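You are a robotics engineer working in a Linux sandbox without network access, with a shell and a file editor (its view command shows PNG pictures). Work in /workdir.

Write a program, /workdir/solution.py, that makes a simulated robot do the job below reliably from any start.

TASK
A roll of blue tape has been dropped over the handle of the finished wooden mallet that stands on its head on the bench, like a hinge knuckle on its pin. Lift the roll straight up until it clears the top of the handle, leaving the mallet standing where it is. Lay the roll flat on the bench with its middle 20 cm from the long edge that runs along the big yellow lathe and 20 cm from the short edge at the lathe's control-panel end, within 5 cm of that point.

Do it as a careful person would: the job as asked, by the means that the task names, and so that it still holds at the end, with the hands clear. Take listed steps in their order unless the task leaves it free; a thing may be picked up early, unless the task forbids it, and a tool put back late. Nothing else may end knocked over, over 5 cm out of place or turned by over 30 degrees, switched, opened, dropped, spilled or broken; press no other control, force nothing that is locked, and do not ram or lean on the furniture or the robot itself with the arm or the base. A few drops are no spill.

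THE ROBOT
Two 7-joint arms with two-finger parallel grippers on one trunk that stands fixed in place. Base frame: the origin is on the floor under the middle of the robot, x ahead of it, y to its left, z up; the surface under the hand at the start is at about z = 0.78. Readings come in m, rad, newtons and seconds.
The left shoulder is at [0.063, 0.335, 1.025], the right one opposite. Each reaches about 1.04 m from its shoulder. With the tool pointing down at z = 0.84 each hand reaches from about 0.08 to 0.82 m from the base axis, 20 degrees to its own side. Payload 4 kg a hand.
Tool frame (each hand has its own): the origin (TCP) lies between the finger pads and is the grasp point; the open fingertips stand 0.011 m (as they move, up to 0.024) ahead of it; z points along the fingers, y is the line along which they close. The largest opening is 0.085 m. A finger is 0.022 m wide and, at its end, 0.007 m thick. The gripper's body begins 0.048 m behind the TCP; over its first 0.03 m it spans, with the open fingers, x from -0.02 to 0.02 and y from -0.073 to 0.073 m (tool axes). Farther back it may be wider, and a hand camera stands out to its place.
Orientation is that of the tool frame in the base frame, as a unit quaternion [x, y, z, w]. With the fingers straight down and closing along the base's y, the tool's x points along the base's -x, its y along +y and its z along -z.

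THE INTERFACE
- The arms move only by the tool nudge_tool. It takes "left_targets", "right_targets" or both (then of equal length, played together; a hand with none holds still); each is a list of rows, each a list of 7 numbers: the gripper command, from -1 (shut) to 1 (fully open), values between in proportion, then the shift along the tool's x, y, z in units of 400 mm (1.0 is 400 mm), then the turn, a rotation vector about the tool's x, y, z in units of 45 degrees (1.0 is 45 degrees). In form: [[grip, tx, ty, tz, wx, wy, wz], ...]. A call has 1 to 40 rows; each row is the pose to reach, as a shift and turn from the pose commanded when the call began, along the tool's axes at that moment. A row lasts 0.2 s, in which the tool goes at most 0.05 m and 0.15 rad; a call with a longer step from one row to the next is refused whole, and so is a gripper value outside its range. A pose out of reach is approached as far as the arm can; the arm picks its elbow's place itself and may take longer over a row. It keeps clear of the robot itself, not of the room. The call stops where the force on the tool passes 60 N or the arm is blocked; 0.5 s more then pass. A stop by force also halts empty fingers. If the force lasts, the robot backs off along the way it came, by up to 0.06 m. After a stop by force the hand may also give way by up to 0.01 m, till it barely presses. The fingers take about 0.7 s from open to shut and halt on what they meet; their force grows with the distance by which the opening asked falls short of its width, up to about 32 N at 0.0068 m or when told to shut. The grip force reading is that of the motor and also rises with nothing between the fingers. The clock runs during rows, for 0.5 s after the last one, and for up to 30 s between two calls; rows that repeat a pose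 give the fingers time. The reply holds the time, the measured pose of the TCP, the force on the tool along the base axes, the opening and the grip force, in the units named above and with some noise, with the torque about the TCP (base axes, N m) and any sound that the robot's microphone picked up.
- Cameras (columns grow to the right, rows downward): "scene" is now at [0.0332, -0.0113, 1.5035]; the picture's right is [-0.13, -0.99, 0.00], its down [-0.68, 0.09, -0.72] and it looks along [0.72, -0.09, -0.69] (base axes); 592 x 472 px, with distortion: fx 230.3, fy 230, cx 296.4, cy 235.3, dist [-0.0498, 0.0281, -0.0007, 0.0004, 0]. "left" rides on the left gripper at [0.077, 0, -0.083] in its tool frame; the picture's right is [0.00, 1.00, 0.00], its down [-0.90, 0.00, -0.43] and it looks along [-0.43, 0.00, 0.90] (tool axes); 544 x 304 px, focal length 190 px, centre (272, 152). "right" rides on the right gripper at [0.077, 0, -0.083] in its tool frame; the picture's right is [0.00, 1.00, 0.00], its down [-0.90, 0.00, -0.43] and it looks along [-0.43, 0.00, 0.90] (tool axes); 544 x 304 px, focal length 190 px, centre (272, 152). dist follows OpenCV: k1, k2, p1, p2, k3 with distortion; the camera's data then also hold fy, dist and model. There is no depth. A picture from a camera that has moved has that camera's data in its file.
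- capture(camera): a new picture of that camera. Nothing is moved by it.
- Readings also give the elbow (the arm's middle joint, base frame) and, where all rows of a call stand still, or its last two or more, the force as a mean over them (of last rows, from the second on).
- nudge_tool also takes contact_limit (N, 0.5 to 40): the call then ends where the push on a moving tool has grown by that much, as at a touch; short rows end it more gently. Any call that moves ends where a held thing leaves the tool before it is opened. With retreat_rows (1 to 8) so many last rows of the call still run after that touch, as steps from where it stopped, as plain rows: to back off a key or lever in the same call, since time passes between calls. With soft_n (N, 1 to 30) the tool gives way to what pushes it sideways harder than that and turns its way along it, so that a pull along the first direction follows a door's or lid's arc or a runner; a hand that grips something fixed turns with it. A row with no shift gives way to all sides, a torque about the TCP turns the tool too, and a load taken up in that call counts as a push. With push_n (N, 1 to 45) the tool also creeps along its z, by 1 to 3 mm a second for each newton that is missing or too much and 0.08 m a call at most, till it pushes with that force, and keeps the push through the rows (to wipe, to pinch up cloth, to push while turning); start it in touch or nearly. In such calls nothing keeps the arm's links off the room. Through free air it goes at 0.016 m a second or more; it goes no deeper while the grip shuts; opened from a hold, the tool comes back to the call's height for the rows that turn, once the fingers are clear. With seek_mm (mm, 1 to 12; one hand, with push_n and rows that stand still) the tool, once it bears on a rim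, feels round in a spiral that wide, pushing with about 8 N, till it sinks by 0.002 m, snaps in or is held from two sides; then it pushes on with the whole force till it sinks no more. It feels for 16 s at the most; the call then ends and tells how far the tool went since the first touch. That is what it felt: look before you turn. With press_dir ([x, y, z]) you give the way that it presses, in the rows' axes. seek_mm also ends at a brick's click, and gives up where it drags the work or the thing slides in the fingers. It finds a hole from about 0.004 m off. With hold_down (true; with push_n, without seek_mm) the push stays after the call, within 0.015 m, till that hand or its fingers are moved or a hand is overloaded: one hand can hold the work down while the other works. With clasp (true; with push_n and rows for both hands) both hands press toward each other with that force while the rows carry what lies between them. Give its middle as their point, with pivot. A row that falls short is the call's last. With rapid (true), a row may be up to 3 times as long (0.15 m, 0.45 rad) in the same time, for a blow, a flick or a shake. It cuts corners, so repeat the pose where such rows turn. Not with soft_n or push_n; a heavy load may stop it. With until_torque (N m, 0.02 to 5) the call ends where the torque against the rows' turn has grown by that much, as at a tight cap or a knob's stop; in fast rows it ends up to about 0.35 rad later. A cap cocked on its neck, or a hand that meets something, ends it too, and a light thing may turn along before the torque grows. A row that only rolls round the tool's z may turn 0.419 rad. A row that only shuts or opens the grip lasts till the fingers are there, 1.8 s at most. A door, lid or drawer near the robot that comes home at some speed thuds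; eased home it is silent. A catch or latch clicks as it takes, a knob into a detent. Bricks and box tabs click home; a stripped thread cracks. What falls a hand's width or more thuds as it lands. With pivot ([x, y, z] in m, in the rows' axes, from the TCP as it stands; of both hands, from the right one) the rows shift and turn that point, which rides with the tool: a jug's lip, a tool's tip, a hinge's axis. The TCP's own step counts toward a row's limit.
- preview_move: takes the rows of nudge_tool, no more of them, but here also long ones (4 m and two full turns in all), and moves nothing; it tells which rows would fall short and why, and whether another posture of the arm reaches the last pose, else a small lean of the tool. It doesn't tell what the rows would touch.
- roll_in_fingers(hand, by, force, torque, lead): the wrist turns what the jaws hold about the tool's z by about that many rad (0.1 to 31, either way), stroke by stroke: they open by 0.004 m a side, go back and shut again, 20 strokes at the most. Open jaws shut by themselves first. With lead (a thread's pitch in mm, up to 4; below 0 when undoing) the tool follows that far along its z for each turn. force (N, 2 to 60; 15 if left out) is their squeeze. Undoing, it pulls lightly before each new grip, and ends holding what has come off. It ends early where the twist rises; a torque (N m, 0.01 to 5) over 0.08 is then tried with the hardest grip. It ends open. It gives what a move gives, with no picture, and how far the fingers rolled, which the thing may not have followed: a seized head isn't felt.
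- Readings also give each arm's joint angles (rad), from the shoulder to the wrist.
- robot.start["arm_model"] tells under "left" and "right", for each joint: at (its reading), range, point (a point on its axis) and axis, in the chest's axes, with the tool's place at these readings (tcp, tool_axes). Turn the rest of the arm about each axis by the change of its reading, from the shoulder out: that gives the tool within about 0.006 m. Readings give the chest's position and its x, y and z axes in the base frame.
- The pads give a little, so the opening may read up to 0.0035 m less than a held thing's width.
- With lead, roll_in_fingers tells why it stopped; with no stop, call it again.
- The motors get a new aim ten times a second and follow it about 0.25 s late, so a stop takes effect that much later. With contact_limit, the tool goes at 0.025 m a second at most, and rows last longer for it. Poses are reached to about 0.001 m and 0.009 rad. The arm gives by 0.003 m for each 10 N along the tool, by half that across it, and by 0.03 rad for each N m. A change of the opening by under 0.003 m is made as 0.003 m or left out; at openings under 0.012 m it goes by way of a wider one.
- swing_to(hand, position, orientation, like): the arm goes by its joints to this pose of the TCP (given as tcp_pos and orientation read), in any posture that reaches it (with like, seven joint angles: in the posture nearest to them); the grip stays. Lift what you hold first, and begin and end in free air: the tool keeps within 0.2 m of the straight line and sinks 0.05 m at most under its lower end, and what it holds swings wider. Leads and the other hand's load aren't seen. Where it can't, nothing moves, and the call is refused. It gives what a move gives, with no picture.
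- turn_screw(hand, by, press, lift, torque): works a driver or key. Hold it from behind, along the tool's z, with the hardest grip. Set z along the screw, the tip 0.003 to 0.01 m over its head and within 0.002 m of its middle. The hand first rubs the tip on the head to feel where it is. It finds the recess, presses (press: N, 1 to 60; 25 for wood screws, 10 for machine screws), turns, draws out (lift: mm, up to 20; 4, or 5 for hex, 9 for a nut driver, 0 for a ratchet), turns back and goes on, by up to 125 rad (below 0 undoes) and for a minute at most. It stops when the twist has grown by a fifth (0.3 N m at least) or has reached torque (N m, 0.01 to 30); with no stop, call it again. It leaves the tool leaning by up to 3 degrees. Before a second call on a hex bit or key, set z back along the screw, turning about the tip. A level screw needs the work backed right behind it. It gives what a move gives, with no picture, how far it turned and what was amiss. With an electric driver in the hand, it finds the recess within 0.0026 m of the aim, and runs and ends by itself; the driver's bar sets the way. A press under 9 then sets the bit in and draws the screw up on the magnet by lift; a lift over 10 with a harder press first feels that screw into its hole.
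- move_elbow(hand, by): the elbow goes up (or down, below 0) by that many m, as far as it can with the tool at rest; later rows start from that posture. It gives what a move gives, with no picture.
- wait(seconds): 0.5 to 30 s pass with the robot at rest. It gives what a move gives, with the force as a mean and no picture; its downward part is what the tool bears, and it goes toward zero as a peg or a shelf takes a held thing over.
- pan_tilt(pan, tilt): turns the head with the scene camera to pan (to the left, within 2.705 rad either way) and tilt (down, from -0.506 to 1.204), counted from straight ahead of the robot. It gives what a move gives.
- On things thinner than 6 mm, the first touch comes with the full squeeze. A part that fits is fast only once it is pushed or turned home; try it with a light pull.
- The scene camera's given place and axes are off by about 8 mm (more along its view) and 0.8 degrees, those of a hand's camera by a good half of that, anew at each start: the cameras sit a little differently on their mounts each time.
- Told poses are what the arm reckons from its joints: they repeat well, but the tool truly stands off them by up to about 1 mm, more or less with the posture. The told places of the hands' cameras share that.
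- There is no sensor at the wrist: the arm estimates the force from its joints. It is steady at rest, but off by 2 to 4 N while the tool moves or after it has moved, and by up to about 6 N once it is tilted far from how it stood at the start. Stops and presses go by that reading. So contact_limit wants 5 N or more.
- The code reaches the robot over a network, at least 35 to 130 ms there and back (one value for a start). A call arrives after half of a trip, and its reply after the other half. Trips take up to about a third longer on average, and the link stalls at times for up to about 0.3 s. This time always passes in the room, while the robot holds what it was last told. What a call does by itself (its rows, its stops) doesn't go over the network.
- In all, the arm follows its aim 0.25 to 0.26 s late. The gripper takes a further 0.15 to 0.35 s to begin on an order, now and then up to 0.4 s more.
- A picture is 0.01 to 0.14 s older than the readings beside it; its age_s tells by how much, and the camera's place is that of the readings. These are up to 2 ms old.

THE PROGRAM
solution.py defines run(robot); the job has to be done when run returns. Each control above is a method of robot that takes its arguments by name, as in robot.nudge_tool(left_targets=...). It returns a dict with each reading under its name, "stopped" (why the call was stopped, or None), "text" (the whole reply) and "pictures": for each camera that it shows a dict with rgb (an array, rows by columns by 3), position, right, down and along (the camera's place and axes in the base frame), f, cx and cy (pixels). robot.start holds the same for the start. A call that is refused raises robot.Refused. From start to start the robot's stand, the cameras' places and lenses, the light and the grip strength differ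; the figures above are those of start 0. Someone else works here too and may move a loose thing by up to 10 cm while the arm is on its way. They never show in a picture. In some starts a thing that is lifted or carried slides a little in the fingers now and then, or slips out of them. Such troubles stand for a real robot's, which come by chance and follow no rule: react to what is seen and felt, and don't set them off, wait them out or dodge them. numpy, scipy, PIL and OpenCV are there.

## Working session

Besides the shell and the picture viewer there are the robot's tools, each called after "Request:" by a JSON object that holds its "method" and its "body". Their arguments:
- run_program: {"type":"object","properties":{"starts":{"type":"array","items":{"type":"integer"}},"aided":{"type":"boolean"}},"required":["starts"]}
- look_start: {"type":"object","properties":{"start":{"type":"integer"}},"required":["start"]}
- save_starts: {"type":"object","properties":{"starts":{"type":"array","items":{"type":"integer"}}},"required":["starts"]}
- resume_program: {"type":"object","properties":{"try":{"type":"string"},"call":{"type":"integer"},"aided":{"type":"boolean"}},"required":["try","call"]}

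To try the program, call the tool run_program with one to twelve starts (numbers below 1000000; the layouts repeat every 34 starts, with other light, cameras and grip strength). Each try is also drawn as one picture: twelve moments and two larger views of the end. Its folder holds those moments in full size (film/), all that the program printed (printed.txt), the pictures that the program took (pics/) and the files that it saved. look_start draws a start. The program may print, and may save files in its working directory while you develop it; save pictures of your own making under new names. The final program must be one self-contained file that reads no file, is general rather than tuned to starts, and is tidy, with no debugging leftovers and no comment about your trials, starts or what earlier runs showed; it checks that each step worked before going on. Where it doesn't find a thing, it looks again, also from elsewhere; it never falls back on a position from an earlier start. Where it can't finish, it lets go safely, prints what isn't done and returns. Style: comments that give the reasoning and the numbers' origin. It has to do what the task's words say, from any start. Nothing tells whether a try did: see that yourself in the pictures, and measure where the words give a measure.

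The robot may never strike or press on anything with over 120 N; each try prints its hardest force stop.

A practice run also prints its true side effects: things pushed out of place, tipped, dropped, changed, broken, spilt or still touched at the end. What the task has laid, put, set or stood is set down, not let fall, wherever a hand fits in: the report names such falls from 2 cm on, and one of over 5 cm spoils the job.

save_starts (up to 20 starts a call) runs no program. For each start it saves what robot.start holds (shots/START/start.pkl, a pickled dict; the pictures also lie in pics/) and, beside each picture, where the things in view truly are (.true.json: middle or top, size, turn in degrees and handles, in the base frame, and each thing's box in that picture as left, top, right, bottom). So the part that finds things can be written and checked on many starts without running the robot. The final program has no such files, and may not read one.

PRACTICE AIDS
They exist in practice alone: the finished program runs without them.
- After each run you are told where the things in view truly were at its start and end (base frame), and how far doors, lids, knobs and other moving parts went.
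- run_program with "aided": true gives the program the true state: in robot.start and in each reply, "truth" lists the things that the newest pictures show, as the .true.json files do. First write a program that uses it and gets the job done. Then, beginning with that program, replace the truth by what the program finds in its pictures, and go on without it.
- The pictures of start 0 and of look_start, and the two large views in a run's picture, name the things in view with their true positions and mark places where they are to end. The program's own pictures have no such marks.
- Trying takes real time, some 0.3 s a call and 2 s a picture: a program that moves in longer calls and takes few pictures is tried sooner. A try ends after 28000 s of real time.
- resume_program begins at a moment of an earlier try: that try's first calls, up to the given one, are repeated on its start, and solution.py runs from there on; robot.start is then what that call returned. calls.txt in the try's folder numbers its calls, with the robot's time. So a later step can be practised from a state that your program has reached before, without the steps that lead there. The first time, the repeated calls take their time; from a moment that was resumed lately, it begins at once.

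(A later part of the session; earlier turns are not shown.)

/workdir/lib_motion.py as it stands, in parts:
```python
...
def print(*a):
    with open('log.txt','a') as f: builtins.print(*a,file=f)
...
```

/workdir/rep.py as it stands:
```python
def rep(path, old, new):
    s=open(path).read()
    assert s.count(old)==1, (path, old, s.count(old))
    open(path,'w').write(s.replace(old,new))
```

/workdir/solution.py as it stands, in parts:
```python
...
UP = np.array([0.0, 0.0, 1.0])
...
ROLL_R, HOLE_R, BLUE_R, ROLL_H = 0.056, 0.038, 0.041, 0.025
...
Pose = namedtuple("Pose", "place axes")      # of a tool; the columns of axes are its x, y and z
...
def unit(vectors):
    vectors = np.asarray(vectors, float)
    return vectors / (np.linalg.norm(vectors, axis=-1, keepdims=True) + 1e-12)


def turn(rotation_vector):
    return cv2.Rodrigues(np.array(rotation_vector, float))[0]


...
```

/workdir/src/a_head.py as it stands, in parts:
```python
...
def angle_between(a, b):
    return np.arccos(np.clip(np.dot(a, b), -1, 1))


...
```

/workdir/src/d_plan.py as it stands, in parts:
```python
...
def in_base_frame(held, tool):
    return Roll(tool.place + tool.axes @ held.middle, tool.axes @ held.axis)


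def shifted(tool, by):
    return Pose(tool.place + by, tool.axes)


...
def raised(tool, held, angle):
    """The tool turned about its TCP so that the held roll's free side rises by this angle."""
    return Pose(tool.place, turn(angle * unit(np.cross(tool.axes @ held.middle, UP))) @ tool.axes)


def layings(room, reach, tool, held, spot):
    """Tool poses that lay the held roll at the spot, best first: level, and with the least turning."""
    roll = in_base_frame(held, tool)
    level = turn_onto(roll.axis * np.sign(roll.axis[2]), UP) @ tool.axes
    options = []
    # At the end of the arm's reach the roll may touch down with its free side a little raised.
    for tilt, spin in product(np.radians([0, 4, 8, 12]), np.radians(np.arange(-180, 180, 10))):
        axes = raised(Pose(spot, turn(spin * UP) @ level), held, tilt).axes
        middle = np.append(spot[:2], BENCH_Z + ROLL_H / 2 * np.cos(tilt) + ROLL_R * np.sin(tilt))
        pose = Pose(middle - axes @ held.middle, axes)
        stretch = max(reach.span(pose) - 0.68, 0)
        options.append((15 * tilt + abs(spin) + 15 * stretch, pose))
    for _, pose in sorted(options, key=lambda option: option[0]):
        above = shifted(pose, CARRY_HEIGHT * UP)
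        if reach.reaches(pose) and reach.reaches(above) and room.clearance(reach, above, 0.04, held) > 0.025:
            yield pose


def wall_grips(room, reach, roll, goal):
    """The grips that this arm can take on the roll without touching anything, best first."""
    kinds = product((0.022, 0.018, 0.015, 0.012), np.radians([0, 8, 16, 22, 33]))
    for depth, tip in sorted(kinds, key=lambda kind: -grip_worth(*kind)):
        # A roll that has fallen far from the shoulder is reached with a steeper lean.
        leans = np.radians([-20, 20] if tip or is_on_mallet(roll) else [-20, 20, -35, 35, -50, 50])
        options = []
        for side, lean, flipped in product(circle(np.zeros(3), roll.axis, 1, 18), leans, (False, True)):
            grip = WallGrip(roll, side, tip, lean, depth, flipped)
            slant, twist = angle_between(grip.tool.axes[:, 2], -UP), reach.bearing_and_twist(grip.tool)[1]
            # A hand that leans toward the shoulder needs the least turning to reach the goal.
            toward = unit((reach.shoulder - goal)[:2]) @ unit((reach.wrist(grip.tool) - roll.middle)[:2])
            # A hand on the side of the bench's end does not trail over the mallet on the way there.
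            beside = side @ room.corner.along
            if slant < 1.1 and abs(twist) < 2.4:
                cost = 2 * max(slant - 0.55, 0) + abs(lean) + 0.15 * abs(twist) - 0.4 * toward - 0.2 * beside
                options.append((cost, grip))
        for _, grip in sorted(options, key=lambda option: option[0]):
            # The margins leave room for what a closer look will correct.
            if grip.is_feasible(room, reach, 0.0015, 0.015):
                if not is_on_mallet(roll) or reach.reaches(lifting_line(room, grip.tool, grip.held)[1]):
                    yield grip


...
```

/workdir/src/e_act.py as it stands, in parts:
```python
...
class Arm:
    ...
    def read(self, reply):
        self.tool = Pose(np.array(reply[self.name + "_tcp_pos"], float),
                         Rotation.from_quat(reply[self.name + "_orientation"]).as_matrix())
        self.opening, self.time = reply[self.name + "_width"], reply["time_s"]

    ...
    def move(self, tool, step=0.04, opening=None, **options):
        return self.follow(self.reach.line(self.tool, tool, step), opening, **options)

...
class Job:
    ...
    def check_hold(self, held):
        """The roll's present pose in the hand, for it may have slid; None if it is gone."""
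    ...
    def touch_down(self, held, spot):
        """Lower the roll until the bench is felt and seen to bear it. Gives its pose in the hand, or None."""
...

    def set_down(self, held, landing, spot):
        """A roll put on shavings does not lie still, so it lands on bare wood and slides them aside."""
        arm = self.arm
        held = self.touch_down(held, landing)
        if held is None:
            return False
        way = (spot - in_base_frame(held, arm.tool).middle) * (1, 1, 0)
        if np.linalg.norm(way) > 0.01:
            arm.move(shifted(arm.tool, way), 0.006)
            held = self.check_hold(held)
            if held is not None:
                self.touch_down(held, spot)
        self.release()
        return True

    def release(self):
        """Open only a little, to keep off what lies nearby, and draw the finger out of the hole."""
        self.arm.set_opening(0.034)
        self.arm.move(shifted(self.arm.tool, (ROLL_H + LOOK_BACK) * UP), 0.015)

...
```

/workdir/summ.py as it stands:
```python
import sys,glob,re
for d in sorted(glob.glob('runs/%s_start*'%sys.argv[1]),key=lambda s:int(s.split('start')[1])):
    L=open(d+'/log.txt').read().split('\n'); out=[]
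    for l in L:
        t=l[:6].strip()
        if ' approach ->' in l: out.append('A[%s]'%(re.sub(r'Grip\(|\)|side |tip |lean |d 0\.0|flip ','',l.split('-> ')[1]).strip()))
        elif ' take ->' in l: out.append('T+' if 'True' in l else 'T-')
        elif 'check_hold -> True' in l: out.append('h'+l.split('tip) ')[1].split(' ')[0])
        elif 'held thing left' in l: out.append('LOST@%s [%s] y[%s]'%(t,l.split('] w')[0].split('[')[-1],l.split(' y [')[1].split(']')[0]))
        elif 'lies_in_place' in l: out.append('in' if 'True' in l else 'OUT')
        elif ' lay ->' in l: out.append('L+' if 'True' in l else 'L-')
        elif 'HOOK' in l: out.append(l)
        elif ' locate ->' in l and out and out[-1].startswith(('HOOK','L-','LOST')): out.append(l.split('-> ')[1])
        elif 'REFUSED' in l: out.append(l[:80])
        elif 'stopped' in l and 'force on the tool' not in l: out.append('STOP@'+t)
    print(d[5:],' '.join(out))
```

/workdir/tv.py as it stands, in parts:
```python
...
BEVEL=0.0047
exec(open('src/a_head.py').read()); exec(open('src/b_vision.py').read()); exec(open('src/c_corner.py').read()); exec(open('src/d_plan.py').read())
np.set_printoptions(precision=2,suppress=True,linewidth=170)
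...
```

```bash
cd /workdir && ls -d runs/*_start* | cut -c6-8 | uniq -c | tr '\n' ' '; echo; for r in 019 020 021; do python summ.py $r 2>/dev/null | cut -c1-230; done | head -40
```

```text
      1 002       1 004       1 005       1 006      12 007       5 008       4 009       2 010       2 011       6 012      12 013       6 014      10 015       8 016      12 017      12 018       5 019      12 020       8 021       4 022       6 023      12 024 
019_start101 A[100 22 20 15 0] T+ LOST@29.3 [0.5584, 0.0325, 0.9911] y[ 0.16 -0.91  0.38] Roll([ 0.5756 -0.0195  0.9101] tilt 7.6)  A[120 8 20 15 0] T+ h9.4 h9.4 h9.1 h8.9 h8.9 L+ in in in
019_start107 A[80 22 20 15 0] T+ h11.5 h12.0 h12.2 h12.1 h12.1 L+ in in in
019_start218 A[80 22 20 15 0] T+ h11.3 h11.4 h11.7 h11.5 h11.6 L+ in in in
019_start222 A[80 22 20 15 0] T+ h12.4 h12.2 h12.5 h12.3 h12.4 L+ in in in
019_start223 A[100 22 20 15 0] T+ h11.6 h11.8 h11.9 h11.8 h11.8 L+ in in in
020_start42 A[80 22 20 15 0] T+ h10.1 h10.0 h10.2 h10.2 h10.2 L+ in in in
020_start43 A[80 22 20 15 0] T+ h13.0 h13.4 h13.9 h13.4 h13.6 L+ in in in
020_start44 A[80 22 20 15 0] T+ h12.0 h12.5 h12.8 h12.7 h12.7 L+ in in in
020_start45 A[100 22 20 15 0] T+ h9.4 h9.2 h9.5 h9.1 h9.2 L+ in in in
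020_start46 A[80 22 20 15 0] T+ h12.9 h13.1 h13.5 h13.0 h13.0 L+ in in in
020_start47 A[80 22 20 15 0] T+ h10.7 h10.8 h11.1 h11.0 h11.0 L+ in in in
020_start48 A[80 22 20 15 0] T+ h11.9 h11.8 h12.1 h11.9 h11.9 L+ in in in
020_start49 A[100 22 20 15 0] T+ h11.0 h12.1 h12.6 h11.7 h11.7 L+ in in in
020_start50 A[80 22 20 15 0] T+ h12.4 h12.3 h12.6 h12.5 h12.5 L+ in in in
020_start51 A[80 22 20 15 0] T+ h11.7 h11.7 h12.0 h12.1 h12.0 L+ in in in
020_start52 A[80 22 20 15 0] T+ h9.8 h9.7 h9.8 h9.7 h9.8 L+ in in in
020_start53 A[100 22 20 15 0] T+ h11.1 h11.7 h11.6 h11.5 h11.6 L+ in in in
021_start54 A[80 22 20 15 0] T+ h13.2
021_start55 A[80 22 20 15 0] T+ h11.1 HOOK drop Roll([0.6851 0.1079 0.7931] tilt 0.0)  A[80 0 20 22 0] T+ h19.0 h18.2 h18.6 h18.4 h18.5 L+ in in in
021_start56 A[100 22 20 15 0] T+ h10.4 HOOK drop Roll([ 0.7468 -0.1488  0.7921] tilt 0.0)  A[100 0 35 22 0] T+ h15.6 h15.4 h15.8 h15.5 h15.4 L+ in in in
021_start57 A[80 22 20 15 0] T+ h7.0 HOOK unreachable HOOK drop Roll([ 0.581  -0.0849  0.9035] tilt 24.8)  A[-161 16 -20 15 0] T+ h12.0 h11.7 h12.1 h12.0 h12.2 L+ in in in
021_start58 A[80 22 20 15 0] T+ h13.7 HOOK drop Roll([ 0.4691 -0.1536  0.7917] tilt 0.0)  A[120 0 20 22 0] T+ h18.6 h18.9 h18.9 h18.6 h18.8 L+ in in in
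021_start59 A[100 22 20 15 0] T+ h10.3 HOOK drop Roll([ 0.7097 -0.1503  0.795 ] tilt 3.9)  A[120 0 20 22 0] T+ h19.2 h19.2 h19.3 h19.4 h19.3 L+ in in in
021_start60 A[80 22 20 15 0] T+ h11.3 LOST@31.6 [0.683, -0.0602, 0.9199] y[-0.16 -0.98  0.1 ] HOOK drop Roll([ 0.6563 -0.1312  0.7912] tilt 0.0)  A[120 0 20 22 0] T+ h18.2 LOST@56.5 [0.7425, 0.0706, 0.8527] y[ 0.5  -0.87 -0.01] L-
021_start61 A[100 22 20 15 0] T+ h12.5 HOOK drop Roll([ 0.4443 -0.0238  0.792 ] tilt 0.0)  A[140 0 20 22 0] T+ h19.1 h19.1 h19.2 h19.3 h19.4 L+ in in in
```

```bash
cd /workdir && rm -rf src_v3 && cp -r src src_v3 && cp solution.py solution_v3.py && python - <<'EOF'
from rep import rep
rep('src/d_plan.py','''    # At the end of the arm's reach the roll may touch down with its free side a little raised.
    for tilt, spin in product(np.radians([0, 4, 8, 12]), np.radians(np.arange(-180, 180, 10))):
        axes = raised(Pose(spot, turn(spin * UP) @ level), held, tilt).axes
''','''    # At the end of the arm's reach the hand leans further, and the roll touches down on its near rim.
    for tilt, spin in product(np.radians([0, 4, 8, 12, 16]), np.radians(np.arange(-180, 180, 10))):
        axes = turn(spin * UP) @ turn(tilt * unit(np.cross(level[:, 2], UP))) @ level
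''')
rep('src/e_act.py','''    def set_down(self, held, landing, spot):
        """A roll put on shavings does not lie still, so it lands on bare wood and slides them aside."""
        arm = self.arm
        held = self.touch_down(held, landing)
        if held is None:
''','''    def press_flat(self, held):
        """A roll that stands on its near rim is pressed down, so that it swivels flat between the pads."""
        arm = self.arm
        rise = ROLL_R * np.linalg.norm(in_base_frame(held, arm.tool).axis[:2])
        if rise < 0.003:
            return held
        arm.move(shifted(arm.tool, -rise * UP), 0.003, contact_limit=15)
        return self.check_hold(held)

    def set_down(self, held, landing, spot):
        """A roll put on shavings does not lie still, so it lands on bare wood and slides them aside."""
        arm = self.arm
        held = self.touch_down(held, landing)
        held = held and self.press_flat(held)
        if held is None:
''')
EOF
./build.sh && python t21.py | head -30 && ./build.sh debug.py
```

```text
0.53 -0.07 side 80.0 [22. 20.] (0.015, False)
   (0, 0) free -92.0 tilt 0.0 [(9, 0.08, 0.628), (4, 0.03, 0.666)]
   (0.05, 0) free -92.0 tilt 0.0 [(9, 0.08, 0.675), (4, 0.03, 0.711)]
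   (0.05, 0.04) free -92.0 tilt 0.0 [(9, 0.08, 0.665), (4, 0.03, 0.695)]
   (0.04, -0.04) free -92.0 tilt 0.0 [(9, 0.08, 0.678), (4, 0.03, 0.719)]
0.53 -0.02 side 80.0 [22. 20.] (0.015, False)
   (0, 0) free -92.0 tilt 0.0 [(9, 0.07, 0.615), (4, 0.03, 0.646)]
   (0.05, 0) free -92.0 tilt 0.0 [(9, 0.08, 0.663), (4, 0.03, 0.691)]
   (0.05, 0.04) free -92.0 tilt 0.0 [(9, 0.08, 0.656), (4, 0.03, 0.678)]
   (0.04, -0.04) free -92.0 tilt 0.0 [(9, 0.07, 0.663), (4, 0.02, 0.698)]
0.58 -0.07 side 80.0 [22. 20.] (0.015, False)
   (0, 0) free -92.0 tilt 0.0 [(9, 0.04, 0.675), (4, 0.02, 0.711)]
   (0.05, 0) free -88.0 tilt 8.0 [(9, 0.05, 0.674), (4, 0.02, 0.713)]
   (0.05, 0.04) free -90.0 tilt 4.0 [(9, 0.05, 0.688), (4, 0.02, 0.719)]
   (0.04, -0.04) free -88.0 tilt 8.0 [(9, 0.07, 0.677), (4, 0.03, 0.721)]
0.58 -0.02 side 100.0 [22. 20.] (0.015, False)
   (0, 0) free -72.0 tilt 0.0 [(9, 0.13, 0.623), (4, 0.03, 0.692)]
   (0.05, 0) free -70.0 tilt 4.0 [(9, 0.08, 0.649), (4, 0.03, 0.718)]
   (0.05, 0.04) free -82.0 tilt 0.0 [(9, 0.08, 0.68), (4, 0.03, 0.722)]
   (0.04, -0.04) free -80.0 tilt 4.0 [(9, 0.08, 0.666), (4, 0.03, 0.721)]
```

Request:
{"method": "run_program", "body": {"starts": [1,5,39,30], "aided": true}}

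```text
start 1: the program ran to its end; ended at 76 s after 60 calls; force stops 0; side effects: none; picture: runs/025_start1/film.png
truly, at the start (base frame, m): masking tape middle [0.58, -0.07, 0.91], turned -90.0 degrees; turning bench top [0.76, -0.445, 0.78], turned -90.0 degrees; finished carving mallet middle [0.58, -0.07, 0.92], turned -90.0 degrees
truly, at the end (base frame, m): masking tape middle [0.797, -0.02, 0.792], turned -82.0 degrees; turning bench top [0.76, -0.445, 0.78], turned -90.0 degrees; finished carving mallet middle [0.58, -0.071, 0.92], turned -90.0 degrees; tool rest lock lever middle [1.034, -0.1, 0.981], turned to 0.0 degrees (shut 0.0, open 90.0); tool rest middle [1.106, -0.097, 1.098], turned to -0.0 degrees (shut -25.0, open 25.0); tool rest post middle [1.093, -0.1, 0.993], slid to -0.0 (shut -0.024, open 0.025); stop button middle [1.084, 0.232, 1.085], slid to -0.0 (shut 0.0, open 0.004); banjo lock lever middle [1.023, -0.19, 0.895], turned to -0.0 degrees (shut 0.0, open 50.0)
truly, parts that move: tool rest lock lever turns from 0 (shut) to 90 (open) degrees: 0 at the start, 0 to 0 on the way, 0 at the end; tool rest turns from -25 (shut) to 25 (open) degrees: 0 at the start, 0 to 0 on the way, -0 at the end; tool rest post slides from -24 (shut) to 25 (open) mm: -0 at the start, -0 to -0 on the way, -0 at the end; banjo lock lever turns from 0 (shut) to 50 (open) degrees: -0 at the start, -0 to -0 on the way, -0 at the end; caliper leg turns from 0 (shut) to 45 (open) degrees: 0 at the start, 0 to 0 on the way, 0 at the end; left bench drawer slides from 0 (shut) to 340 (open) mm: 0 at the start, 0 to 0 on the way, 0 at the end; tool rest banjo slides from -30 (shut) to 70 (open) mm: -0 at the start, -0 to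 -0 on the way, 0 at the end; stop button slides from 0 (shut) to 4 (open) mm: -0 at the start, -0 to -0 on the way, -0 at the end
The roll lies flat at its place.

start 5: the program ran to its end; ended at 58 s after 41 calls; force stops 0; side effects: none; picture: runs/025_start5/film.png
truly, at the start (base frame, m): masking tape middle [0.58, -0.07, 0.91], turned -90.0 degrees; turning bench top [0.76, -0.445, 0.78], turned -90.0 degrees; finished carving mallet middle [0.58, -0.07, 0.92], turned -90.0 degrees
truly, at the end (base frame, m): masking tape middle [0.796, -0.024, 0.793], turned -59.0 degrees; turning bench top [0.76, -0.445, 0.78], turned -90.0 degrees; finished carving mallet middle [0.58, -0.07, 0.92], turned -90.0 degrees; tool rest lock lever middle [1.034, -0.1, 0.981], turned to 0.0 degrees (shut 0.0, open 90.0); tool rest middle [1.106, -0.097, 1.098], turned to 0.0 degrees (shut -25.0, open 25.0); tool rest post middle [1.093, -0.1, 0.993], slid to -0.0 (shut -0.024, open 0.025); stop button middle [1.084, 0.232, 1.085], slid to -0.0 (shut 0.0, open 0.004); banjo lock lever middle [1.023, -0.19, 0.895], turned to -0.0 degrees (shut 0.0, open 50.0)
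truly, parts that move: tool rest lock lever turns from 0 (shut) to 90 (open) degrees: 0 at the start, 0 to 0 on the way, 0 at the end; tool rest turns from -25 (shut) to 25 (open) degrees: 0 at the start, 0 to 0 on the way, 0 at the end; tool rest post slides from -24 (shut) to 25 (open) mm: -0 at the start, -0 to -0 on the way, -0 at the end; direction knob turns from -30 (shut) to 30 (open) degrees: -30 at the start, -30 to -30 on the way, -30 at the end; stop button slides from 0 (shut) to 4 (open) mm: -0 at the start, -0 to -0 on the way, -0 at the end; banjo lock lever turns from 0 (shut) to 50 (open) degrees: -0 at the start, -0 to -0 on the way, -0 at the end; caliper leg turns from 0 (shut) to 45 (open) degrees: 0 at the start, 0 to 0 on the way, 0 at the end; left bench drawer slides from 0 (shut) to 340 (open) mm: 0 at the start, 0 to 0 on the way, 0 at the end
The roll lies flat at its place.

start 39: the program ran to its end; ended at 52 s after 39 calls; force stops 0; side effects: none; picture: runs/025_start39/film.png
truly, at the start (base frame, m): masking tape middle [0.58, -0.07, 0.91], turned -90.0 degrees; turning bench top [0.76, -0.445, 0.78], turned -90.0 degrees; finished carving mallet middle [0.58, -0.07, 0.92], turned -90.0 degrees
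truly, at the end (base frame, m): masking tape middle [0.794, -0.023, 0.792], turned -89.0 degrees; turning bench top [0.76, -0.445, 0.78], turned -90.0 degrees; finished carving mallet middle [0.58, -0.07, 0.92], turned -90.0 degrees; tool rest lock lever middle [1.034, -0.1, 0.981], turned to 0.0 degrees (shut 0.0, open 90.0); tool rest middle [1.106, -0.097, 1.098], turned to 0.0 degrees (shut -25.0, open 25.0); tool rest post middle [1.093, -0.1, 0.993], slid to -0.0 (shut -0.024, open 0.025); stop button middle [1.084, 0.232, 1.085], slid to -0.0 (shut 0.0, open 0.004); banjo lock lever middle [1.023, -0.19, 0.895], turned to -0.0 degrees (shut 0.0, open 50.0)
truly, parts that move: tool rest lock lever turns from 0 (shut) to 90 (open) degrees: 0 at the start, 0 to 0 on the way, 0 at the end; tool rest turns from -25 (shut) to 25 (open) degrees: 0 at the start, 0 to 0 on the way, 0 at the end; tool rest post slides from -24 (shut) to 25 (open) mm: -0 at the start, -0 to -0 on the way, -0 at the end; banjo lock lever turns from 0 (shut) to 50 (open) degrees: -0 at the start, -0 to -0 on the way, -0 at the end; caliper leg turns from 0 (shut) to 45 (open) degrees: 0 at the start, 0 to 0 on the way, 0 at the end; left bench drawer slides from 0 (shut) to 340 (open) mm: 0 at the start, 0 to 0 on the way, 0 at the end; tool rest banjo slides from -30 (shut) to 70 (open) mm: -0 at the start, -0 to -0 on the way, -0 at the end; stop button slides from 0 (shut) to 4 (open) mm: -0 at the start, -0 to -0 on the way, -0 at the end
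The roll lies flat at its place.

start 30: the program ran to its end; ended at 54 s after 37 calls; force stops 0; side effects: none; picture: runs/025_start30/film.png
truly, at the start (base frame, m): masking tape middle [0.58, -0.02, 0.91], turned -90.0 degrees; turning bench top [0.76, -0.395, 0.78], turned -90.0 degrees; finished carving mallet middle [0.58, -0.02, 0.92], turned -90.0 degrees
truly, at the end (base frame, m): masking tape middle [0.794, 0.026, 0.792], turned -91.0 degrees; turning bench top [0.76, -0.395, 0.78], turned -90.0 degrees; finished carving mallet middle [0.58, -0.02, 0.92], turned -89.0 degrees; tool rest lock lever middle [1.034, -0.05, 0.981], turned to 0.0 degrees (shut 0.0, open 90.0); tool rest middle [1.106, -0.047, 1.098], turned to 0.0 degrees (shut -25.0, open 25.0); tool rest post middle [1.093, -0.05, 0.993], slid to -0.0 (shut -0.024, open 0.025); banjo lock lever middle [1.023, -0.14, 0.895], turned to -0.0 degrees (shut 0.0, open 50.0); stop button middle [1.084, 0.282, 1.085], slid to -0.0 (shut 0.0, open 0.004)
truly, parts that move: tool rest lock lever turns from 0 (shut) to 90 (open) degrees: 0 at the start, 0 to 0 on the way, 0 at the end; tool rest turns from -25 (shut) to 25 (open) degrees: 0 at the start, 0 to 0 on the way, 0 at the end; tool rest post slides from -24 (shut) to 25 (open) mm: -0 at the start, -0 to -0 on the way, -0 at the end; banjo lock lever turns from 0 (shut) to 50 (open) degrees: -0 at the start, -0 to -0 on the way, -0 at the end; belt cover hand nut turns from 0 (shut) to 360 (open) degrees: 0 at the start, 0 to 0 on the way, 0 at the end; caliper leg turns from 0 (shut) to 45 (open) degrees: 0 at the start, 0 to 0 on the way, 0 at the end; left bench drawer slides from 0 (shut) to 340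 (open) mm: 0 at the start, 0 to 0 on the way, 0 at the end; tool rest banjo slides from -30 (shut) to 70 (open) mm: -0 at the start, -0 to -0 on the way, -0 at the end
The roll lies flat at its place.
```

```bash
cd /workdir && cat > seg.py <<'EOF'
import sys,re
for d in sys.argv[1:]:
    L=open('runs/%s/log.txt'%d).read().split('\n'); on=False; print('==',d)
    for l in L:
        if 'lift_off ->' in l or 'lift_from' in l: on=True
        if 'approach ->' in l: on=False; print(l[:80])
        if not on: continue
        if ' move ' in l: print(re.sub(r' j \[.*?\] y \[.*?\]','',l).replace('      ','')[:120])
        elif 'find_roll' in l: print(re.sub(r' mallet.*','',l).replace('    ','')[:130])
        elif 'check_hold' in l: print('          ',l.split('True')[-1][:60])
EOF
python seg.py 025_start1 025_start5 025_start39 | cut -c1-135
```

```text
== 025_start1
  21.9 approach -> Grip(side 80 tip 22 lean 20 d 0.015 flip 0) 
  33.4 move left 9 [0.8354, 0.0485, 0.8906] w 0.0189 F [0.3, -2.5, -0.5] 
  35.0 move left 4 [0.8362, 0.0495, 0.8698] w 0.0189 F [0.1, 0.2, 0.9] 
  35.0 find_roll #8 Roll([0.836  0.0033 0.845 ] tilt 7.8) err [ 0.  -0.7 -0. ] true tilt 9
            low 45.0 depth(mid tip) 11.0 mm, misalign -0.9 deg, w 0.018
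  36.5 move left 3 [0.8354, 0.0487, 0.8385] w 0.0189 F [0.3, -1.5, 0.9] 
  38.1 move left 5 [0.836, 0.0501, 0.8238] w 0.0189 F [0.4, -2.1, 2.9] 
  38.1 find_roll #9 Roll([0.8355 0.0037 0.8001] tilt 7.8) err [-0.5 -0.3 -0.9] true tilt 9
            low 0.1 depth(mid tip) 11.1 mm, misalign -1.5 deg, w 0.0189
  39.5 move left 3 [0.8371, 0.0508, 0.8211] w 0.0189 F [-0.3, -1.6, 7.9] 
  39.5 find_roll #10 Roll([0.8362 0.0043 0.7987] tilt 6.5) err [-0.8  0.3 -0.3] true tilt 7
            low -0.1 depth(mid tip) 10.9 mm, misalign -3.1 deg, w 0.018
  42.0 move left 8 [0.7982, 0.0257, 0.821] w 0.0189 F [1.5, 0.8, 7.5] 
  42.0 find_roll #11 Roll([ 0.7974 -0.0208  0.7986] tilt 6.6) err [-0.6  0.2 -0.4] true tilt 7
            low -0.2 depth(mid tip) 10.9 mm, misalign -3.3 deg, w 0.018
  43.6 move left 2 [0.7981, 0.0224, 0.8165] w 0.0189 F [0.3, -2.2, 2.3] stopped in row 2 (left hand): the force on the t
  43.6 find_roll #12 Roll([ 0.7951 -0.0228  0.7923] tilt 0.6) err [ 0.1  0.2 -0.7] true tilt 0
            low -0.8 depth(mid tip) 10.9 mm, misalign -3.7 deg, w 0.018
  45.0 move left 1 [0.7981, 0.0225, 0.8162] w 0.0336 F [0.2, -2.1, 1.8] 
  46.7 move left 5 [0.7979, 0.0228, 0.8914] w 0.0336 F [-1.0, -0.7, -0.4] 
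  46.7 find_roll #13 Roll([ 0.8261 -0.0106  0.7951] tilt 3.3) err [-0.9  0.4  1.1] true tilt 2
  46.7 find_roll #14 Roll([ 0.8288 -0.0087  0.7935] tilt 1.4) err [-1.2 -0.7 -1.5] true tilt 3
  48.9 move left 3 [0.8275, 0.0381, 0.8823] w 0.0336 F [0.1, -1.8, 1.9] 
  48.9 approach -> Grip(side 80 tip 0 lean 35 d 0.022 flip 0) 
  57.3 move left 1 [0.8378, 0.0484, 0.8554] w 0.0199 F [-0.5, -1.0, 0.4] 
  57.3 find_roll #18 Roll([0.8354 0.0033 0.8384] tilt 0.2) err [ 0.4  0.3 -0.6] true tilt 1
            low 45.7 depth(mid tip) 15.3 mm, misalign -0.3 deg, w 0.019
  58.7 move left 3 [0.8388, 0.0479, 0.8232] w 0.0199 F [-2.0, 2.1, -0.1] 
  60.8 move left 5 [0.8375, 0.0477, 0.809] w 0.0199 F [-0.3, -0.5, 2.7] stopped in row 5 (left hand): the force on the t
  60.8 find_roll #19 Roll([0.8352 0.0026 0.7923] tilt 0.2) err [-0.8 -0.4 -0.7] true tilt 0
            low -0.4 depth(mid tip) 15.4 mm, misalign -0.4 deg, w 0.019
  63.2 move left 8 [0.7982, 0.0239, 0.8092] w 0.0199 F [0.6, 1.0, -0.2] 
  63.2 find_roll #20 Roll([ 0.7959 -0.0213  0.7925] tilt 0.7) err [-0.1 -0.3 -0.5] true tilt 1
            low -0.7 depth(mid tip) 14.9 mm, misalign -0.9 deg, w 0.019
  64.3 move left 1 [0.7992, 0.024, 0.8096] w 0.0199 F [0.6, 1.1, 3.8] 
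  64.3 find_roll #21 Roll([ 0.7969 -0.0211  0.7926] tilt 0.3) err [-0.1 -0.1 -0.4] true tilt 1
            low -0.2 depth(mid tip) 14.9 mm, misalign -1.0 deg, w 0.019
  65.7 move left 1 [0.7976, 0.0243, 0.8058] w 0.0339 F [0.1, 0.0, 2.2] 
  67.6 move left 6 [0.7976, 0.025, 0.8806] w 0.0339 F [0.2, 0.5, 1.1] 
  67.6 find_roll #22 Roll([ 0.7957 -0.0206  0.7924] tilt 1.2) err [-1.3 -0.6  0.4] true tilt 0
  70.4 find_roll #23 Roll([ 0.7961 -0.0205  0.7924] tilt 1.0) err [-0.9 -0.5  0.4] true tilt 0
  73.3 find_roll #24 Roll([ 0.7961 -0.0205  0.7925] tilt 1.0) err [-0.9 -0.5  0.5] true tilt 0
  75.5 move left 6 [0.7301, 0.0103, 1.1287] w 0.0851 F [-2.3, -1.4, 0.6] 
== 025_start5
  24.4 approach -> Grip(side 80 tip 22 lean 20 d 0.015 flip 0) 
  35.6 move left 9 [0.8204, 0.0762, 0.8883] w 0.02 F [-0.9, 0.7, -1.9] 
  37.1 move left 4 [0.8201, 0.0785, 0.8651] w 0.02 F [-0.7, 0.9, -1.9] 
  37.1 find_roll #9 Roll([0.8429 0.0323 0.8399] tilt 3.6) err [-0.1 -0.7 -0.1] true tilt 4
            low 44.0 depth(mid tip) 8.4 mm, misalign 9.9 deg, w 0.0200
  38.3 move left 2 [0.8197, 0.0785, 0.8352] w 0.02 F [-0.8, 0.7, -2.0] 
  39.9 move left 5 [0.821, 0.0781, 0.8207] w 0.02 F [-0.6, 1.8, 1.5] 
  39.9 find_roll #10 Roll([0.8438 0.0319 0.7964] tilt 4.7) err [-0.2 -1.1 -0.6] true tilt 5
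            low -0.6 depth(mid tip) 8.5 mm, misalign 9.2 deg, w 0.0200
  41.1 move left 2 [0.8213, 0.0787, 0.8199] w 0.0197 F [-0.2, 2.6, 5.4] 
  41.1 find_roll #11 Roll([0.8434 0.0319 0.797 ] tilt 5.8) err [-0.6 -1.1 -1. ] true tilt 6
            low -1.1 depth(mid tip) 8.3 mm, misalign 7.3 deg, w 0.0197
  44.5 move left 13 [0.7746, 0.0232, 0.8199] w 0.0197 F [1.1, 3.3, 6.0] 
  44.5 find_roll #12 Roll([ 0.7967 -0.0236  0.7974] tilt 6.1) err [-0.3 -1.6 -0.6] true tilt 6
            low -1.0 depth(mid tip) 8.4 mm, misalign 7.1 deg, w 0.0197
  45.5 move left 1 [0.7729, 0.02, 0.8197] w 0.0192 F [1.9, 3.9, 6.9] 
  45.5 find_roll #13 Roll([ 0.7947 -0.0255  0.7964] tilt 5.2) err [-0.3 -1.5 -1.6] true tilt 5
            low -1.1 depth(mid tip) 8.4 mm, misalign 4.3 deg, w 0.0192
  47.8 move left 1 [0.7726, 0.02, 0.8197] w 0.0343 F [0.0, 3.9, -1.0] 
  49.6 move left 6 [0.7709, 0.0208, 0.8868] w 0.0343 F [-1.1, 0.9, -1.7] 
  49.6 find_roll #14 Roll([ 0.7952 -0.0243  0.7918] tilt 2.6) err [-0.8 -0.3 -1.2] true tilt 0
  52.4 find_roll #15 Roll([ 0.7951 -0.0245  0.7919] tilt 2.9) err [-0.9 -0.5 -1.1] true tilt 0
  55.2 find_roll #16 Roll([ 0.7951 -0.0245  0.7919] tilt 2.9) err [-0.9 -0.5 -1.1] true tilt 0
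  58.0 move left 10 [0.7305, 0.0082, 1.1273] w 0.0853 F [0.2, 1.7, -2.8] 
== 025_start39
  20.9 approach -> Grip(side 80 tip 22 lean 20 d 0.015 flip 0) 
  31.8 move left 9 [0.8437, 0.0794, 0.8907] w 0.0184 F [-1.3, -0.8, -3.7] 
  33.2 move left 4 [0.8425, 0.0807, 0.8682] w 0.0184 F [-0.3, 0.4, -0.3] 
  33.2 find_roll #8 Roll([0.8422 0.0344 0.8445] tilt 8.2) err [ 0.2  0.4 -1.5] true tilt 9
            low 44.1 depth(mid tip) 12.0 mm, misalign -0.7 deg, w 0.018
  34.3 move left 2 [0.8412, 0.0811, 0.8388] w 0.0184 F [-1.3, 2.7, -2.2] 
  35.9 move left 5 [0.8424, 0.0809, 0.8212] w 0.0184 F [-1.5, 1.2, 0.1] 
  35.9 find_roll #9 Roll([0.8419 0.0344 0.7985] tilt 7.9) err [-0.1  0.4 -2.5] true tilt 9
            low -1.7 depth(mid tip) 12.1 mm, misalign -1.1 deg, w 0.018
  37.1 move left 3 [0.8438, 0.082, 0.8163] w 0.0189 F [0.0, 1.9, 2.6] 
  37.1 find_roll #10 Roll([0.843  0.0357 0.7944] tilt 3.5) err [ 0.   0.7 -1.6] true tilt 4
            low -1.5 depth(mid tip) 11.1 mm, misalign -3.0 deg, w 0.018
  40.4 move left 13 [0.7951, 0.0257, 0.8161] w 0.0184 F [-2.3, 0.8, 5.3] 
  40.4 find_roll #11 Roll([ 0.7943 -0.0205  0.7936] tilt 2.8) err [ 0.3  0.5 -1.4] true tilt 3
            low -1.6 depth(mid tip) 10.5 mm, misalign -3.1 deg, w 0.018
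  41.3 move left 1 [0.795, 0.0233, 0.815] w 0.0189 F [-0.6, 1.3, 6.8] 
  41.3 find_roll #12 Roll([ 0.7935 -0.022   0.7908] tilt 0.8) err [-0.5  1.  -2.2] true tilt 0
            low -2.5 depth(mid tip) 10.2 mm, misalign -3.6 deg, w 0.018
  43.0 move left 1 [0.7949, 0.0235, 0.8149] w 0.0337 F [-2.3, 0.5, -1.0] 
  44.6 move left 5 [0.7931, 0.0226, 0.8831] w 0.0337 F [-2.4, 0.2, -1.0] 
  44.6 find_roll #13 Roll([ 0.793  -0.0217  0.791 ] tilt 1.1) err [-1.   1.3 -1. ] true tilt 0
  47.3 find_roll #14 Roll([ 0.7932 -0.0217  0.7911] tilt 1.1) err [-0.8  1.3 -0.9] true tilt 0
  49.9 find_roll #15 Roll([ 0.7931 -0.0217  0.7911] tilt 1.0) err [-0.9  1.3 -0.9] true tilt 0
  51.9 move left 6 [0.7282, 0.0103, 1.1287] w 0.0852 F [-3.0, 0.8, -2.9] 
```

```bash
cd /workdir && python - <<'EOF'
from rep import rep
s=open('src/e_act.py').read()
a=s.index('    def press_flat('); b=s.index('    def release(')
s=s[:a]+'''    def set_down(self, held, landing, spot):
        """A roll put on shavings does not lie still, so it lands on bare wood and slides them aside."""
        arm = self.arm
        held = self.touch_down(held, landing)
        if held is None:
            return False
        roll = in_base_frame(held, arm.tool)
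        way = (spot - roll.middle) * (1, 1, 0)
        # They would get under a roll that has touched down tilted because the hand leans too little
        # to reach so far. That one is left where it is, for the next round's steeper grip.
        regrip = angle_between(roll.axis, UP) > np.radians(3) and abs(held.axis[2]) > np.cos(np.radians(25))
        if np.linalg.norm(way) > 0.01 and not regrip:
            arm.move(shifted(arm.tool, way), 0.006)
            held = self.check_hold(held)
            if held is not None:
                self.touch_down(held, spot)
        self.release()
        return True

'''+s[b:]
open('src/e_act.py','w').write(s)
rep('src/d_plan.py','''        # A roll that has fallen far from the shoulder is reached with a steeper lean.
''','''        # A lean of 35 degrees reaches the goal with the roll level; a shallow grip bears only 20.
''')
rep('src/d_plan.py','''                cost = 2 * max(slant - 0.55, 0) + abs(lean) + 0.15 * abs(twist) - 0.4 * toward - 0.2 * beside
                options.append((cost, grip))
''','''                posture = 2 * max(slant - 0.55, 0) + 2 * abs(abs(lean) - np.radians(35)) + 0.15 * abs(twist)
                options.append((posture - 0.4 * toward - 0.2 * beside, grip))
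''')
EOF
./build.sh debug.py; sed -n '/^def wall_grips/,/^def vantages/p' src/d_plan.py
```

```text
def wall_grips(room, reach, roll, goal):
    """The grips that this arm can take on the roll without touching anything, best first."""
    kinds = product((0.022, 0.018, 0.015, 0.012), np.radians([0, 8, 16, 22, 33]))
    for depth, tip in sorted(kinds, key=lambda kind: -grip_worth(*kind)):
        # A lean of 35 degrees reaches the goal with the roll level; a shallow grip bears only 20.
        leans = np.radians([-20, 20] if tip or is_on_mallet(roll) else [-20, 20, -35, 35, -50, 50])
        options = []
        for side, lean, flipped in product(circle(np.zeros(3), roll.axis, 1, 18), leans, (False, True)):
            grip = WallGrip(roll, side, tip, lean, depth, flipped)
            slant, twist = angle_between(grip.tool.axes[:, 2], -UP), reach.bearing_and_twist(grip.tool)[1]
            # A hand that leans toward the shoulder needs the least turning to reach the goal.
            toward = unit((reach.shoulder - goal)[:2]) @ unit((reach.wrist(grip.tool) - roll.middle)[:2])
            # A hand on the side of the bench's end does not trail over the mallet on the way there.
            beside = side @ room.corner.along
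            if slant < 1.1 and abs(twist) < 2.4:
                posture = 2 * max(slant - 0.55, 0) + 2 * abs(abs(lean) - np.radians(35)) + 0.15 * abs(twist)
                options.append((posture - 0.4 * toward - 0.2 * beside, grip))
        for _, grip in sorted(options, key=lambda option: option[0]):
            # The margins leave room for what a closer look will correct.
            if grip.is_feasible(room, reach, 0.0015, 0.015):
                if not is_on_mallet(roll) or reach.reaches(lifting_line(room, grip.tool, grip.held)[1]):
                    yield grip


def vantages(reach, target):
```

Request:
{"method": "run_program", "body": {"starts": [1,5,39,35,73,69], "aided": true}}

```text
start 1: the program ran to its end; ended at 74 s after 54 calls; force stops 0; side effects: none; picture: runs/026_start1/film.png
truly, at the start (base frame, m): masking tape middle [0.58, -0.07, 0.91], turned -90.0 degrees; turning bench top [0.76, -0.445, 0.78], turned -90.0 degrees; finished carving mallet middle [0.58, -0.07, 0.92], turned -90.0 degrees
truly, at the end (base frame, m): masking tape middle [0.796, -0.02, 0.792], turned -95.0 degrees; turning bench top [0.76, -0.445, 0.78], turned -90.0 degrees; finished carving mallet middle [0.58, -0.071, 0.92], turned -90.0 degrees; tool rest lock lever middle [1.034, -0.1, 0.981], turned to 0.0 degrees (shut 0.0, open 90.0); tool rest middle [1.106, -0.097, 1.098], turned to 0.0 degrees (shut -25.0, open 25.0); tool rest post middle [1.093, -0.1, 0.993], slid to -0.0 (shut -0.024, open 0.025); stop button middle [1.084, 0.232, 1.085], slid to -0.0 (shut 0.0, open 0.004); banjo lock lever middle [1.023, -0.19, 0.895], turned to -0.0 degrees (shut 0.0, open 50.0)
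truly, parts that move: tool rest lock lever turns from 0 (shut) to 90 (open) degrees: 0 at the start, 0 to 0 on the way, 0 at the end; tool rest turns from -25 (shut) to 25 (open) degrees: 0 at the start, 0 to 0 on the way, 0 at the end; tool rest post slides from -24 (shut) to 25 (open) mm: -0 at the start, -0 to -0 on the way, -0 at the end; banjo lock lever turns from 0 (shut) to 50 (open) degrees: -0 at the start, -0 to -0 on the way, -0 at the end; caliper leg turns from 0 (shut) to 45 (open) degrees: 0 at the start, 0 to 0 on the way, 0 at the end; left bench drawer slides from 0 (shut) to 340 (open) mm: 0 at the start, 0 to 0 on the way, 0 at the end; tool rest banjo slides from -30 (shut) to 70 (open) mm: -0 at the start, -0 to -0 on the way, -0 at the end; stop button slides from 0 (shut) to 4 (open) mm: -0 at the start, -0 to -0 on the way, -0 at the end
The roll lies flat at its place.

start 5: the program ran to its end; ended at 80 s after 58 calls; force stops 0; side effects: none; picture: runs/026_start5/film.png
truly, at the start (base frame, m): masking tape middle [0.58, -0.07, 0.91], turned -90.0 degrees; turning bench top [0.76, -0.445, 0.78], turned -90.0 degrees; finished carving mallet middle [0.58, -0.07, 0.92], turned -90.0 degrees
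truly, at the end (base frame, m): masking tape middle [0.797, -0.023, 0.792], turned -97.0 degrees; turning bench top [0.76, -0.445, 0.78], turned -90.0 degrees; finished carving mallet middle [0.58, -0.07, 0.92], turned -90.0 degrees; tool rest lock lever middle [1.034, -0.1, 0.981], turned to 0.0 degrees (shut 0.0, open 90.0); tool rest middle [1.106, -0.097, 1.098], turned to -0.0 degrees (shut -25.0, open 25.0); tool rest post middle [1.093, -0.1, 0.993], slid to -0.0 (shut -0.024, open 0.025); stop button middle [1.084, 0.232, 1.085], slid to -0.0 (shut 0.0, open 0.004); banjo lock lever middle [1.023, -0.19, 0.895], turned to -0.0 degrees (shut 0.0, open 50.0)
truly, parts that move: tool rest lock lever turns from 0 (shut) to 90 (open) degrees: 0 at the start, 0 to 0 on the way, 0 at the end; tool rest turns from -25 (shut) to 25 (open) degrees: 0 at the start, 0 to 0 on the way, -0 at the end; tool rest post slides from -24 (shut) to 25 (open) mm: -0 at the start, -0 to -0 on the way, -0 at the end; direction knob turns from -30 (shut) to 30 (open) degrees: -30 at the start, -30 to -30 on the way, -30 at the end; stop button slides from 0 (shut) to 4 (open) mm: -0 at the start, -0 to -0 on the way, -0 at the end; banjo lock lever turns from 0 (shut) to 50 (open) degrees: -0 at the start, -0 to -0 on the way, -0 at the end; caliper leg turns from 0 (shut) to 45 (open) degrees: 0 at the start, 0 to 0 on the way, 0 at the end; left bench drawer slides from 0 (shut) to 340 (open) mm: 0 at the start, 0 to 0 on the way, 0 at the end
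The roll has slipped from the fingers; looking for it.
The roll has slipped from the fingers; looking for it.
The roll lies flat at its place.

start 39: the program ran to its end; ended at 69 s after 54 calls; force stops 0; side effects: none; picture: runs/026_start39/film.png
truly, at the start (base frame, m): masking tape middle [0.58, -0.07, 0.91], turned -90.0 degrees; turning bench top [0.76, -0.445, 0.78], turned -90.0 degrees; finished carving mallet middle [0.58, -0.07, 0.92], turned -90.0 degrees
truly, at the end (base frame, m): masking tape middle [0.8, -0.017, 0.793], turned -104.0 degrees; turning bench top [0.76, -0.445, 0.78], turned -90.0 degrees; finished carving mallet middle [0.58, -0.071, 0.92], turned -90.0 degrees; tool rest lock lever middle [1.034, -0.1, 0.981], turned to 0.0 degrees (shut 0.0, open 90.0); tool rest middle [1.106, -0.097, 1.098], turned to 0.0 degrees (shut -25.0, open 25.0); tool rest post middle [1.093, -0.1, 0.993], slid to -0.0 (shut -0.024, open 0.025); stop button middle [1.084, 0.232, 1.085], slid to -0.0 (shut 0.0, open 0.004); banjo lock lever middle [1.023, -0.19, 0.895], turned to -0.0 degrees (shut 0.0, open 50.0)
truly, parts that move: tool rest lock lever turns from 0 (shut) to 90 (open) degrees: 0 at the start, 0 to 0 on the way, 0 at the end; tool rest turns from -25 (shut) to 25 (open) degrees: 0 at the start, 0 to 0 on the way, 0 at the end; tool rest post slides from -24 (shut) to 25 (open) mm: -0 at the start, -0 to -0 on the way, -0 at the end; banjo lock lever turns from 0 (shut) to 50 (open) degrees: -0 at the start, -0 to -0 on the way, -0 at the end; caliper leg turns from 0 (shut) to 45 (open) degrees: 0 at the start, 0 to 0 on the way, 0 at the end; left bench drawer slides from 0 (shut) to 340 (open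) mm: 0 at the start, 0 to 0 on the way, 0 at the end; tool rest banjo slides from -30 (shut) to 70 (open) mm: -0 at the start, -0 to -0 on the way, -0 at the end; stop button slides from 0 (shut) to 4 (open) mm: -0 at the start, -0 to -0 on the way, -0 at the end
The roll lies flat at its place.

start 35: the program ran to its end; ended at 70 s after 54 calls; force stops 0; side effects: none; picture: runs/026_start35/film.png
truly, at the start (base frame, m): masking tape middle [0.58, -0.07, 0.91], turned -90.0 degrees; turning bench top [0.76, -0.445, 0.78], turned -90.0 degrees; finished carving mallet middle [0.58, -0.07, 0.92], turned -90.0 degrees
truly, at the end (base frame, m): masking tape middle [0.796, -0.025, 0.792], turned -95.0 degrees; turning bench top [0.76, -0.445, 0.78], turned -90.0 degrees; finished carving mallet middle [0.58, -0.071, 0.92], turned -90.0 degrees; tool rest lock lever middle [1.034, -0.1, 0.981], turned to 0.0 degrees (shut 0.0, open 90.0); tool rest middle [1.106, -0.097, 1.098], turned to 0.0 degrees (shut -25.0, open 25.0); tool rest post middle [1.093, -0.1, 0.993], slid to -0.0 (shut -0.024, open 0.025); stop button middle [1.084, 0.232, 1.085], slid to -0.0 (shut 0.0, open 0.004); banjo lock lever middle [1.023, -0.19, 0.895], turned to -0.0 degrees (shut 0.0, open 50.0)
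truly, parts that move: tool rest lock lever turns from 0 (shut) to 90 (open) degrees: 0 at the start, 0 to 0 on the way, 0 at the end; tool rest turns from -25 (shut) to 25 (open) degrees: 0 at the start, 0 to 0 on the way, 0 at the end; tool rest post slides from -24 (shut) to 25 (open) mm: -0 at the start, -0 to -0 on the way, -0 at the end; direction knob turns from -30 (shut) to 30 (open) degrees: -30 at the start, -30 to -30 on the way, -30 at the end; stop button slides from 0 (shut) to 4 (open) mm: -0 at the start, -0 to -0 on the way, -0 at the end; banjo lock lever turns from 0 (shut) to 50 (open) degrees: -0 at the start, -0 to -0 on the way, -0 at the end; caliper leg turns from 0 (shut) to 45 (open) degrees: 0 at the start, 0 to 0 on the way, 0 at the end; left bench drawer slides from 0 (shut) to 340 (open) mm: 0 at the start, 0 to 0 on the way, 0 at the end
The roll lies flat at its place.

start 73: the program ran to its end; ended at 73 s after 56 calls; force stops 0; side effects: none; picture: runs/026_start73/film.png
truly, at the start (base frame, m): masking tape middle [0.58, -0.07, 0.91], turned -90.0 degrees; turning bench top [0.76, -0.445, 0.78], turned -90.0 degrees; finished carving mallet middle [0.58, -0.07, 0.92], turned -90.0 degrees; centre punch middle [0.567, -0.328, 0.786], turned -86.0 degrees
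truly, at the end (base frame, m): masking tape middle [0.798, -0.023, 0.792], turned -96.0 degrees; turning bench top [0.76, -0.445, 0.78], turned -90.0 degrees; finished carving mallet middle [0.58, -0.07, 0.92], turned -90.0 degrees; tool rest lock lever middle [1.034, -0.1, 0.981], turned to 0.0 degrees (shut 0.0, open 90.0); tool rest middle [1.106, -0.097, 1.098], turned to 0.0 degrees (shut -25.0, open 25.0); tool rest post middle [1.093, -0.1, 0.993], slid to -0.0 (shut -0.024, open 0.025); stop button middle [1.084, 0.232, 1.085], slid to -0.0 (shut 0.0, open 0.004); banjo lock lever middle [1.023, -0.19, 0.895], turned to -0.0 degrees (shut 0.0, open 50.0); start button middle [1.084, 0.285, 1.085], slid to -0.0 (shut 0.0, open 0.004)
truly, parts that move: tool rest lock lever turns from 0 (shut) to 90 (open) degrees: 0 at the start, 0 to 0 on the way, 0 at the end; tool rest turns from -25 (shut) to 25 (open) degrees: 0 at the start, 0 to 0 on the way, 0 at the end; tool rest post slides from -24 (shut) to 25 (open) mm: -0 at the start, -0 to -0 on the way, -0 at the end; direction knob turns from -30 (shut) to 30 (open) degrees: -30 at the start, -30 to -30 on the way, -30 at the end; stop button slides from 0 (shut) to 4 (open) mm: -0 at the start, -0 to -0 on the way, -0 at the end; banjo lock lever turns from 0 (shut) to 50 (open) degrees: -0 at the start, -0 to -0 on the way, -0 at the end; start button slides from 0 (shut) to 4 (open) mm: -0 at the start, -0 to -0 on the way, -0 at the end; belt cover hand nut turns from 0 (shut) to 360 (open) degrees: 0 at the start, 0 to 0 on the way, 0 at the end
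The roll lies flat at its place.

start 69: the program ran to its end; ended at 70 s after 54 calls; force stops 0; side effects: none; picture: runs/026_start69/film.png
truly, at the start (base frame, m): masking tape middle [0.58, -0.07, 0.91], turned -90.0 degrees; turning bench top [0.76, -0.445, 0.78], turned -90.0 degrees; finished carving mallet middle [0.58, -0.07, 0.92], turned -90.0 degrees; centre punch middle [0.567, -0.328, 0.786], turned -86.0 degrees
truly, at the end (base frame, m): masking tape middle [0.8, -0.021, 0.792], turned -95.0 degrees; turning bench top [0.76, -0.445, 0.78], turned -90.0 degrees; finished carving mallet middle [0.58, -0.07, 0.92], turned -90.0 degrees; tool rest lock lever middle [1.034, -0.1, 0.981], turned to 0.0 degrees (shut 0.0, open 90.0); tool rest middle [1.106, -0.097, 1.098], turned to 0.0 degrees (shut -25.0, open 25.0); tool rest post middle [1.093, -0.1, 0.993], slid to -0.0 (shut -0.024, open 0.025); stop button middle [1.084, 0.232, 1.085], slid to -0.0 (shut 0.0, open 0.004); banjo lock lever middle [1.023, -0.19, 0.895], turned to -0.0 degrees (shut 0.0, open 50.0)
truly, parts that move: tool rest lock lever turns from 0 (shut) to 90 (open) degrees: 0 at the start, 0 to 0 on the way, 0 at the end; tool rest turns from -25 (shut) to 25 (open) degrees: 0 at the start, 0 to 0 on the way, 0 at the end; tool rest post slides from -24 (shut) to 25 (open) mm: -0 at the start, -0 to -0 on the way, -0 at the end; direction knob turns from -30 (shut) to 30 (open) degrees: -30 at the start, -30 to -30 on the way, -30 at the end; stop button slides from 0 (shut) to 4 (open) mm: -0 at the start, -0 to -0 on the way, -0 at the end; banjo lock lever turns from 0 (shut) to 50 (open) degrees: -0 at the start, -0 to -0 on the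 way, -0 at the end; belt cover hand nut turns from 0 (shut) to 360 (open) degrees: 0 at the start, 0 to 0 on the way, 0 at the end; caliper leg turns from 0 (shut) to 45 (open) degrees: 0 at the start, 0 to 0 on the way, 0 at the end
The roll lies flat at its place.
```

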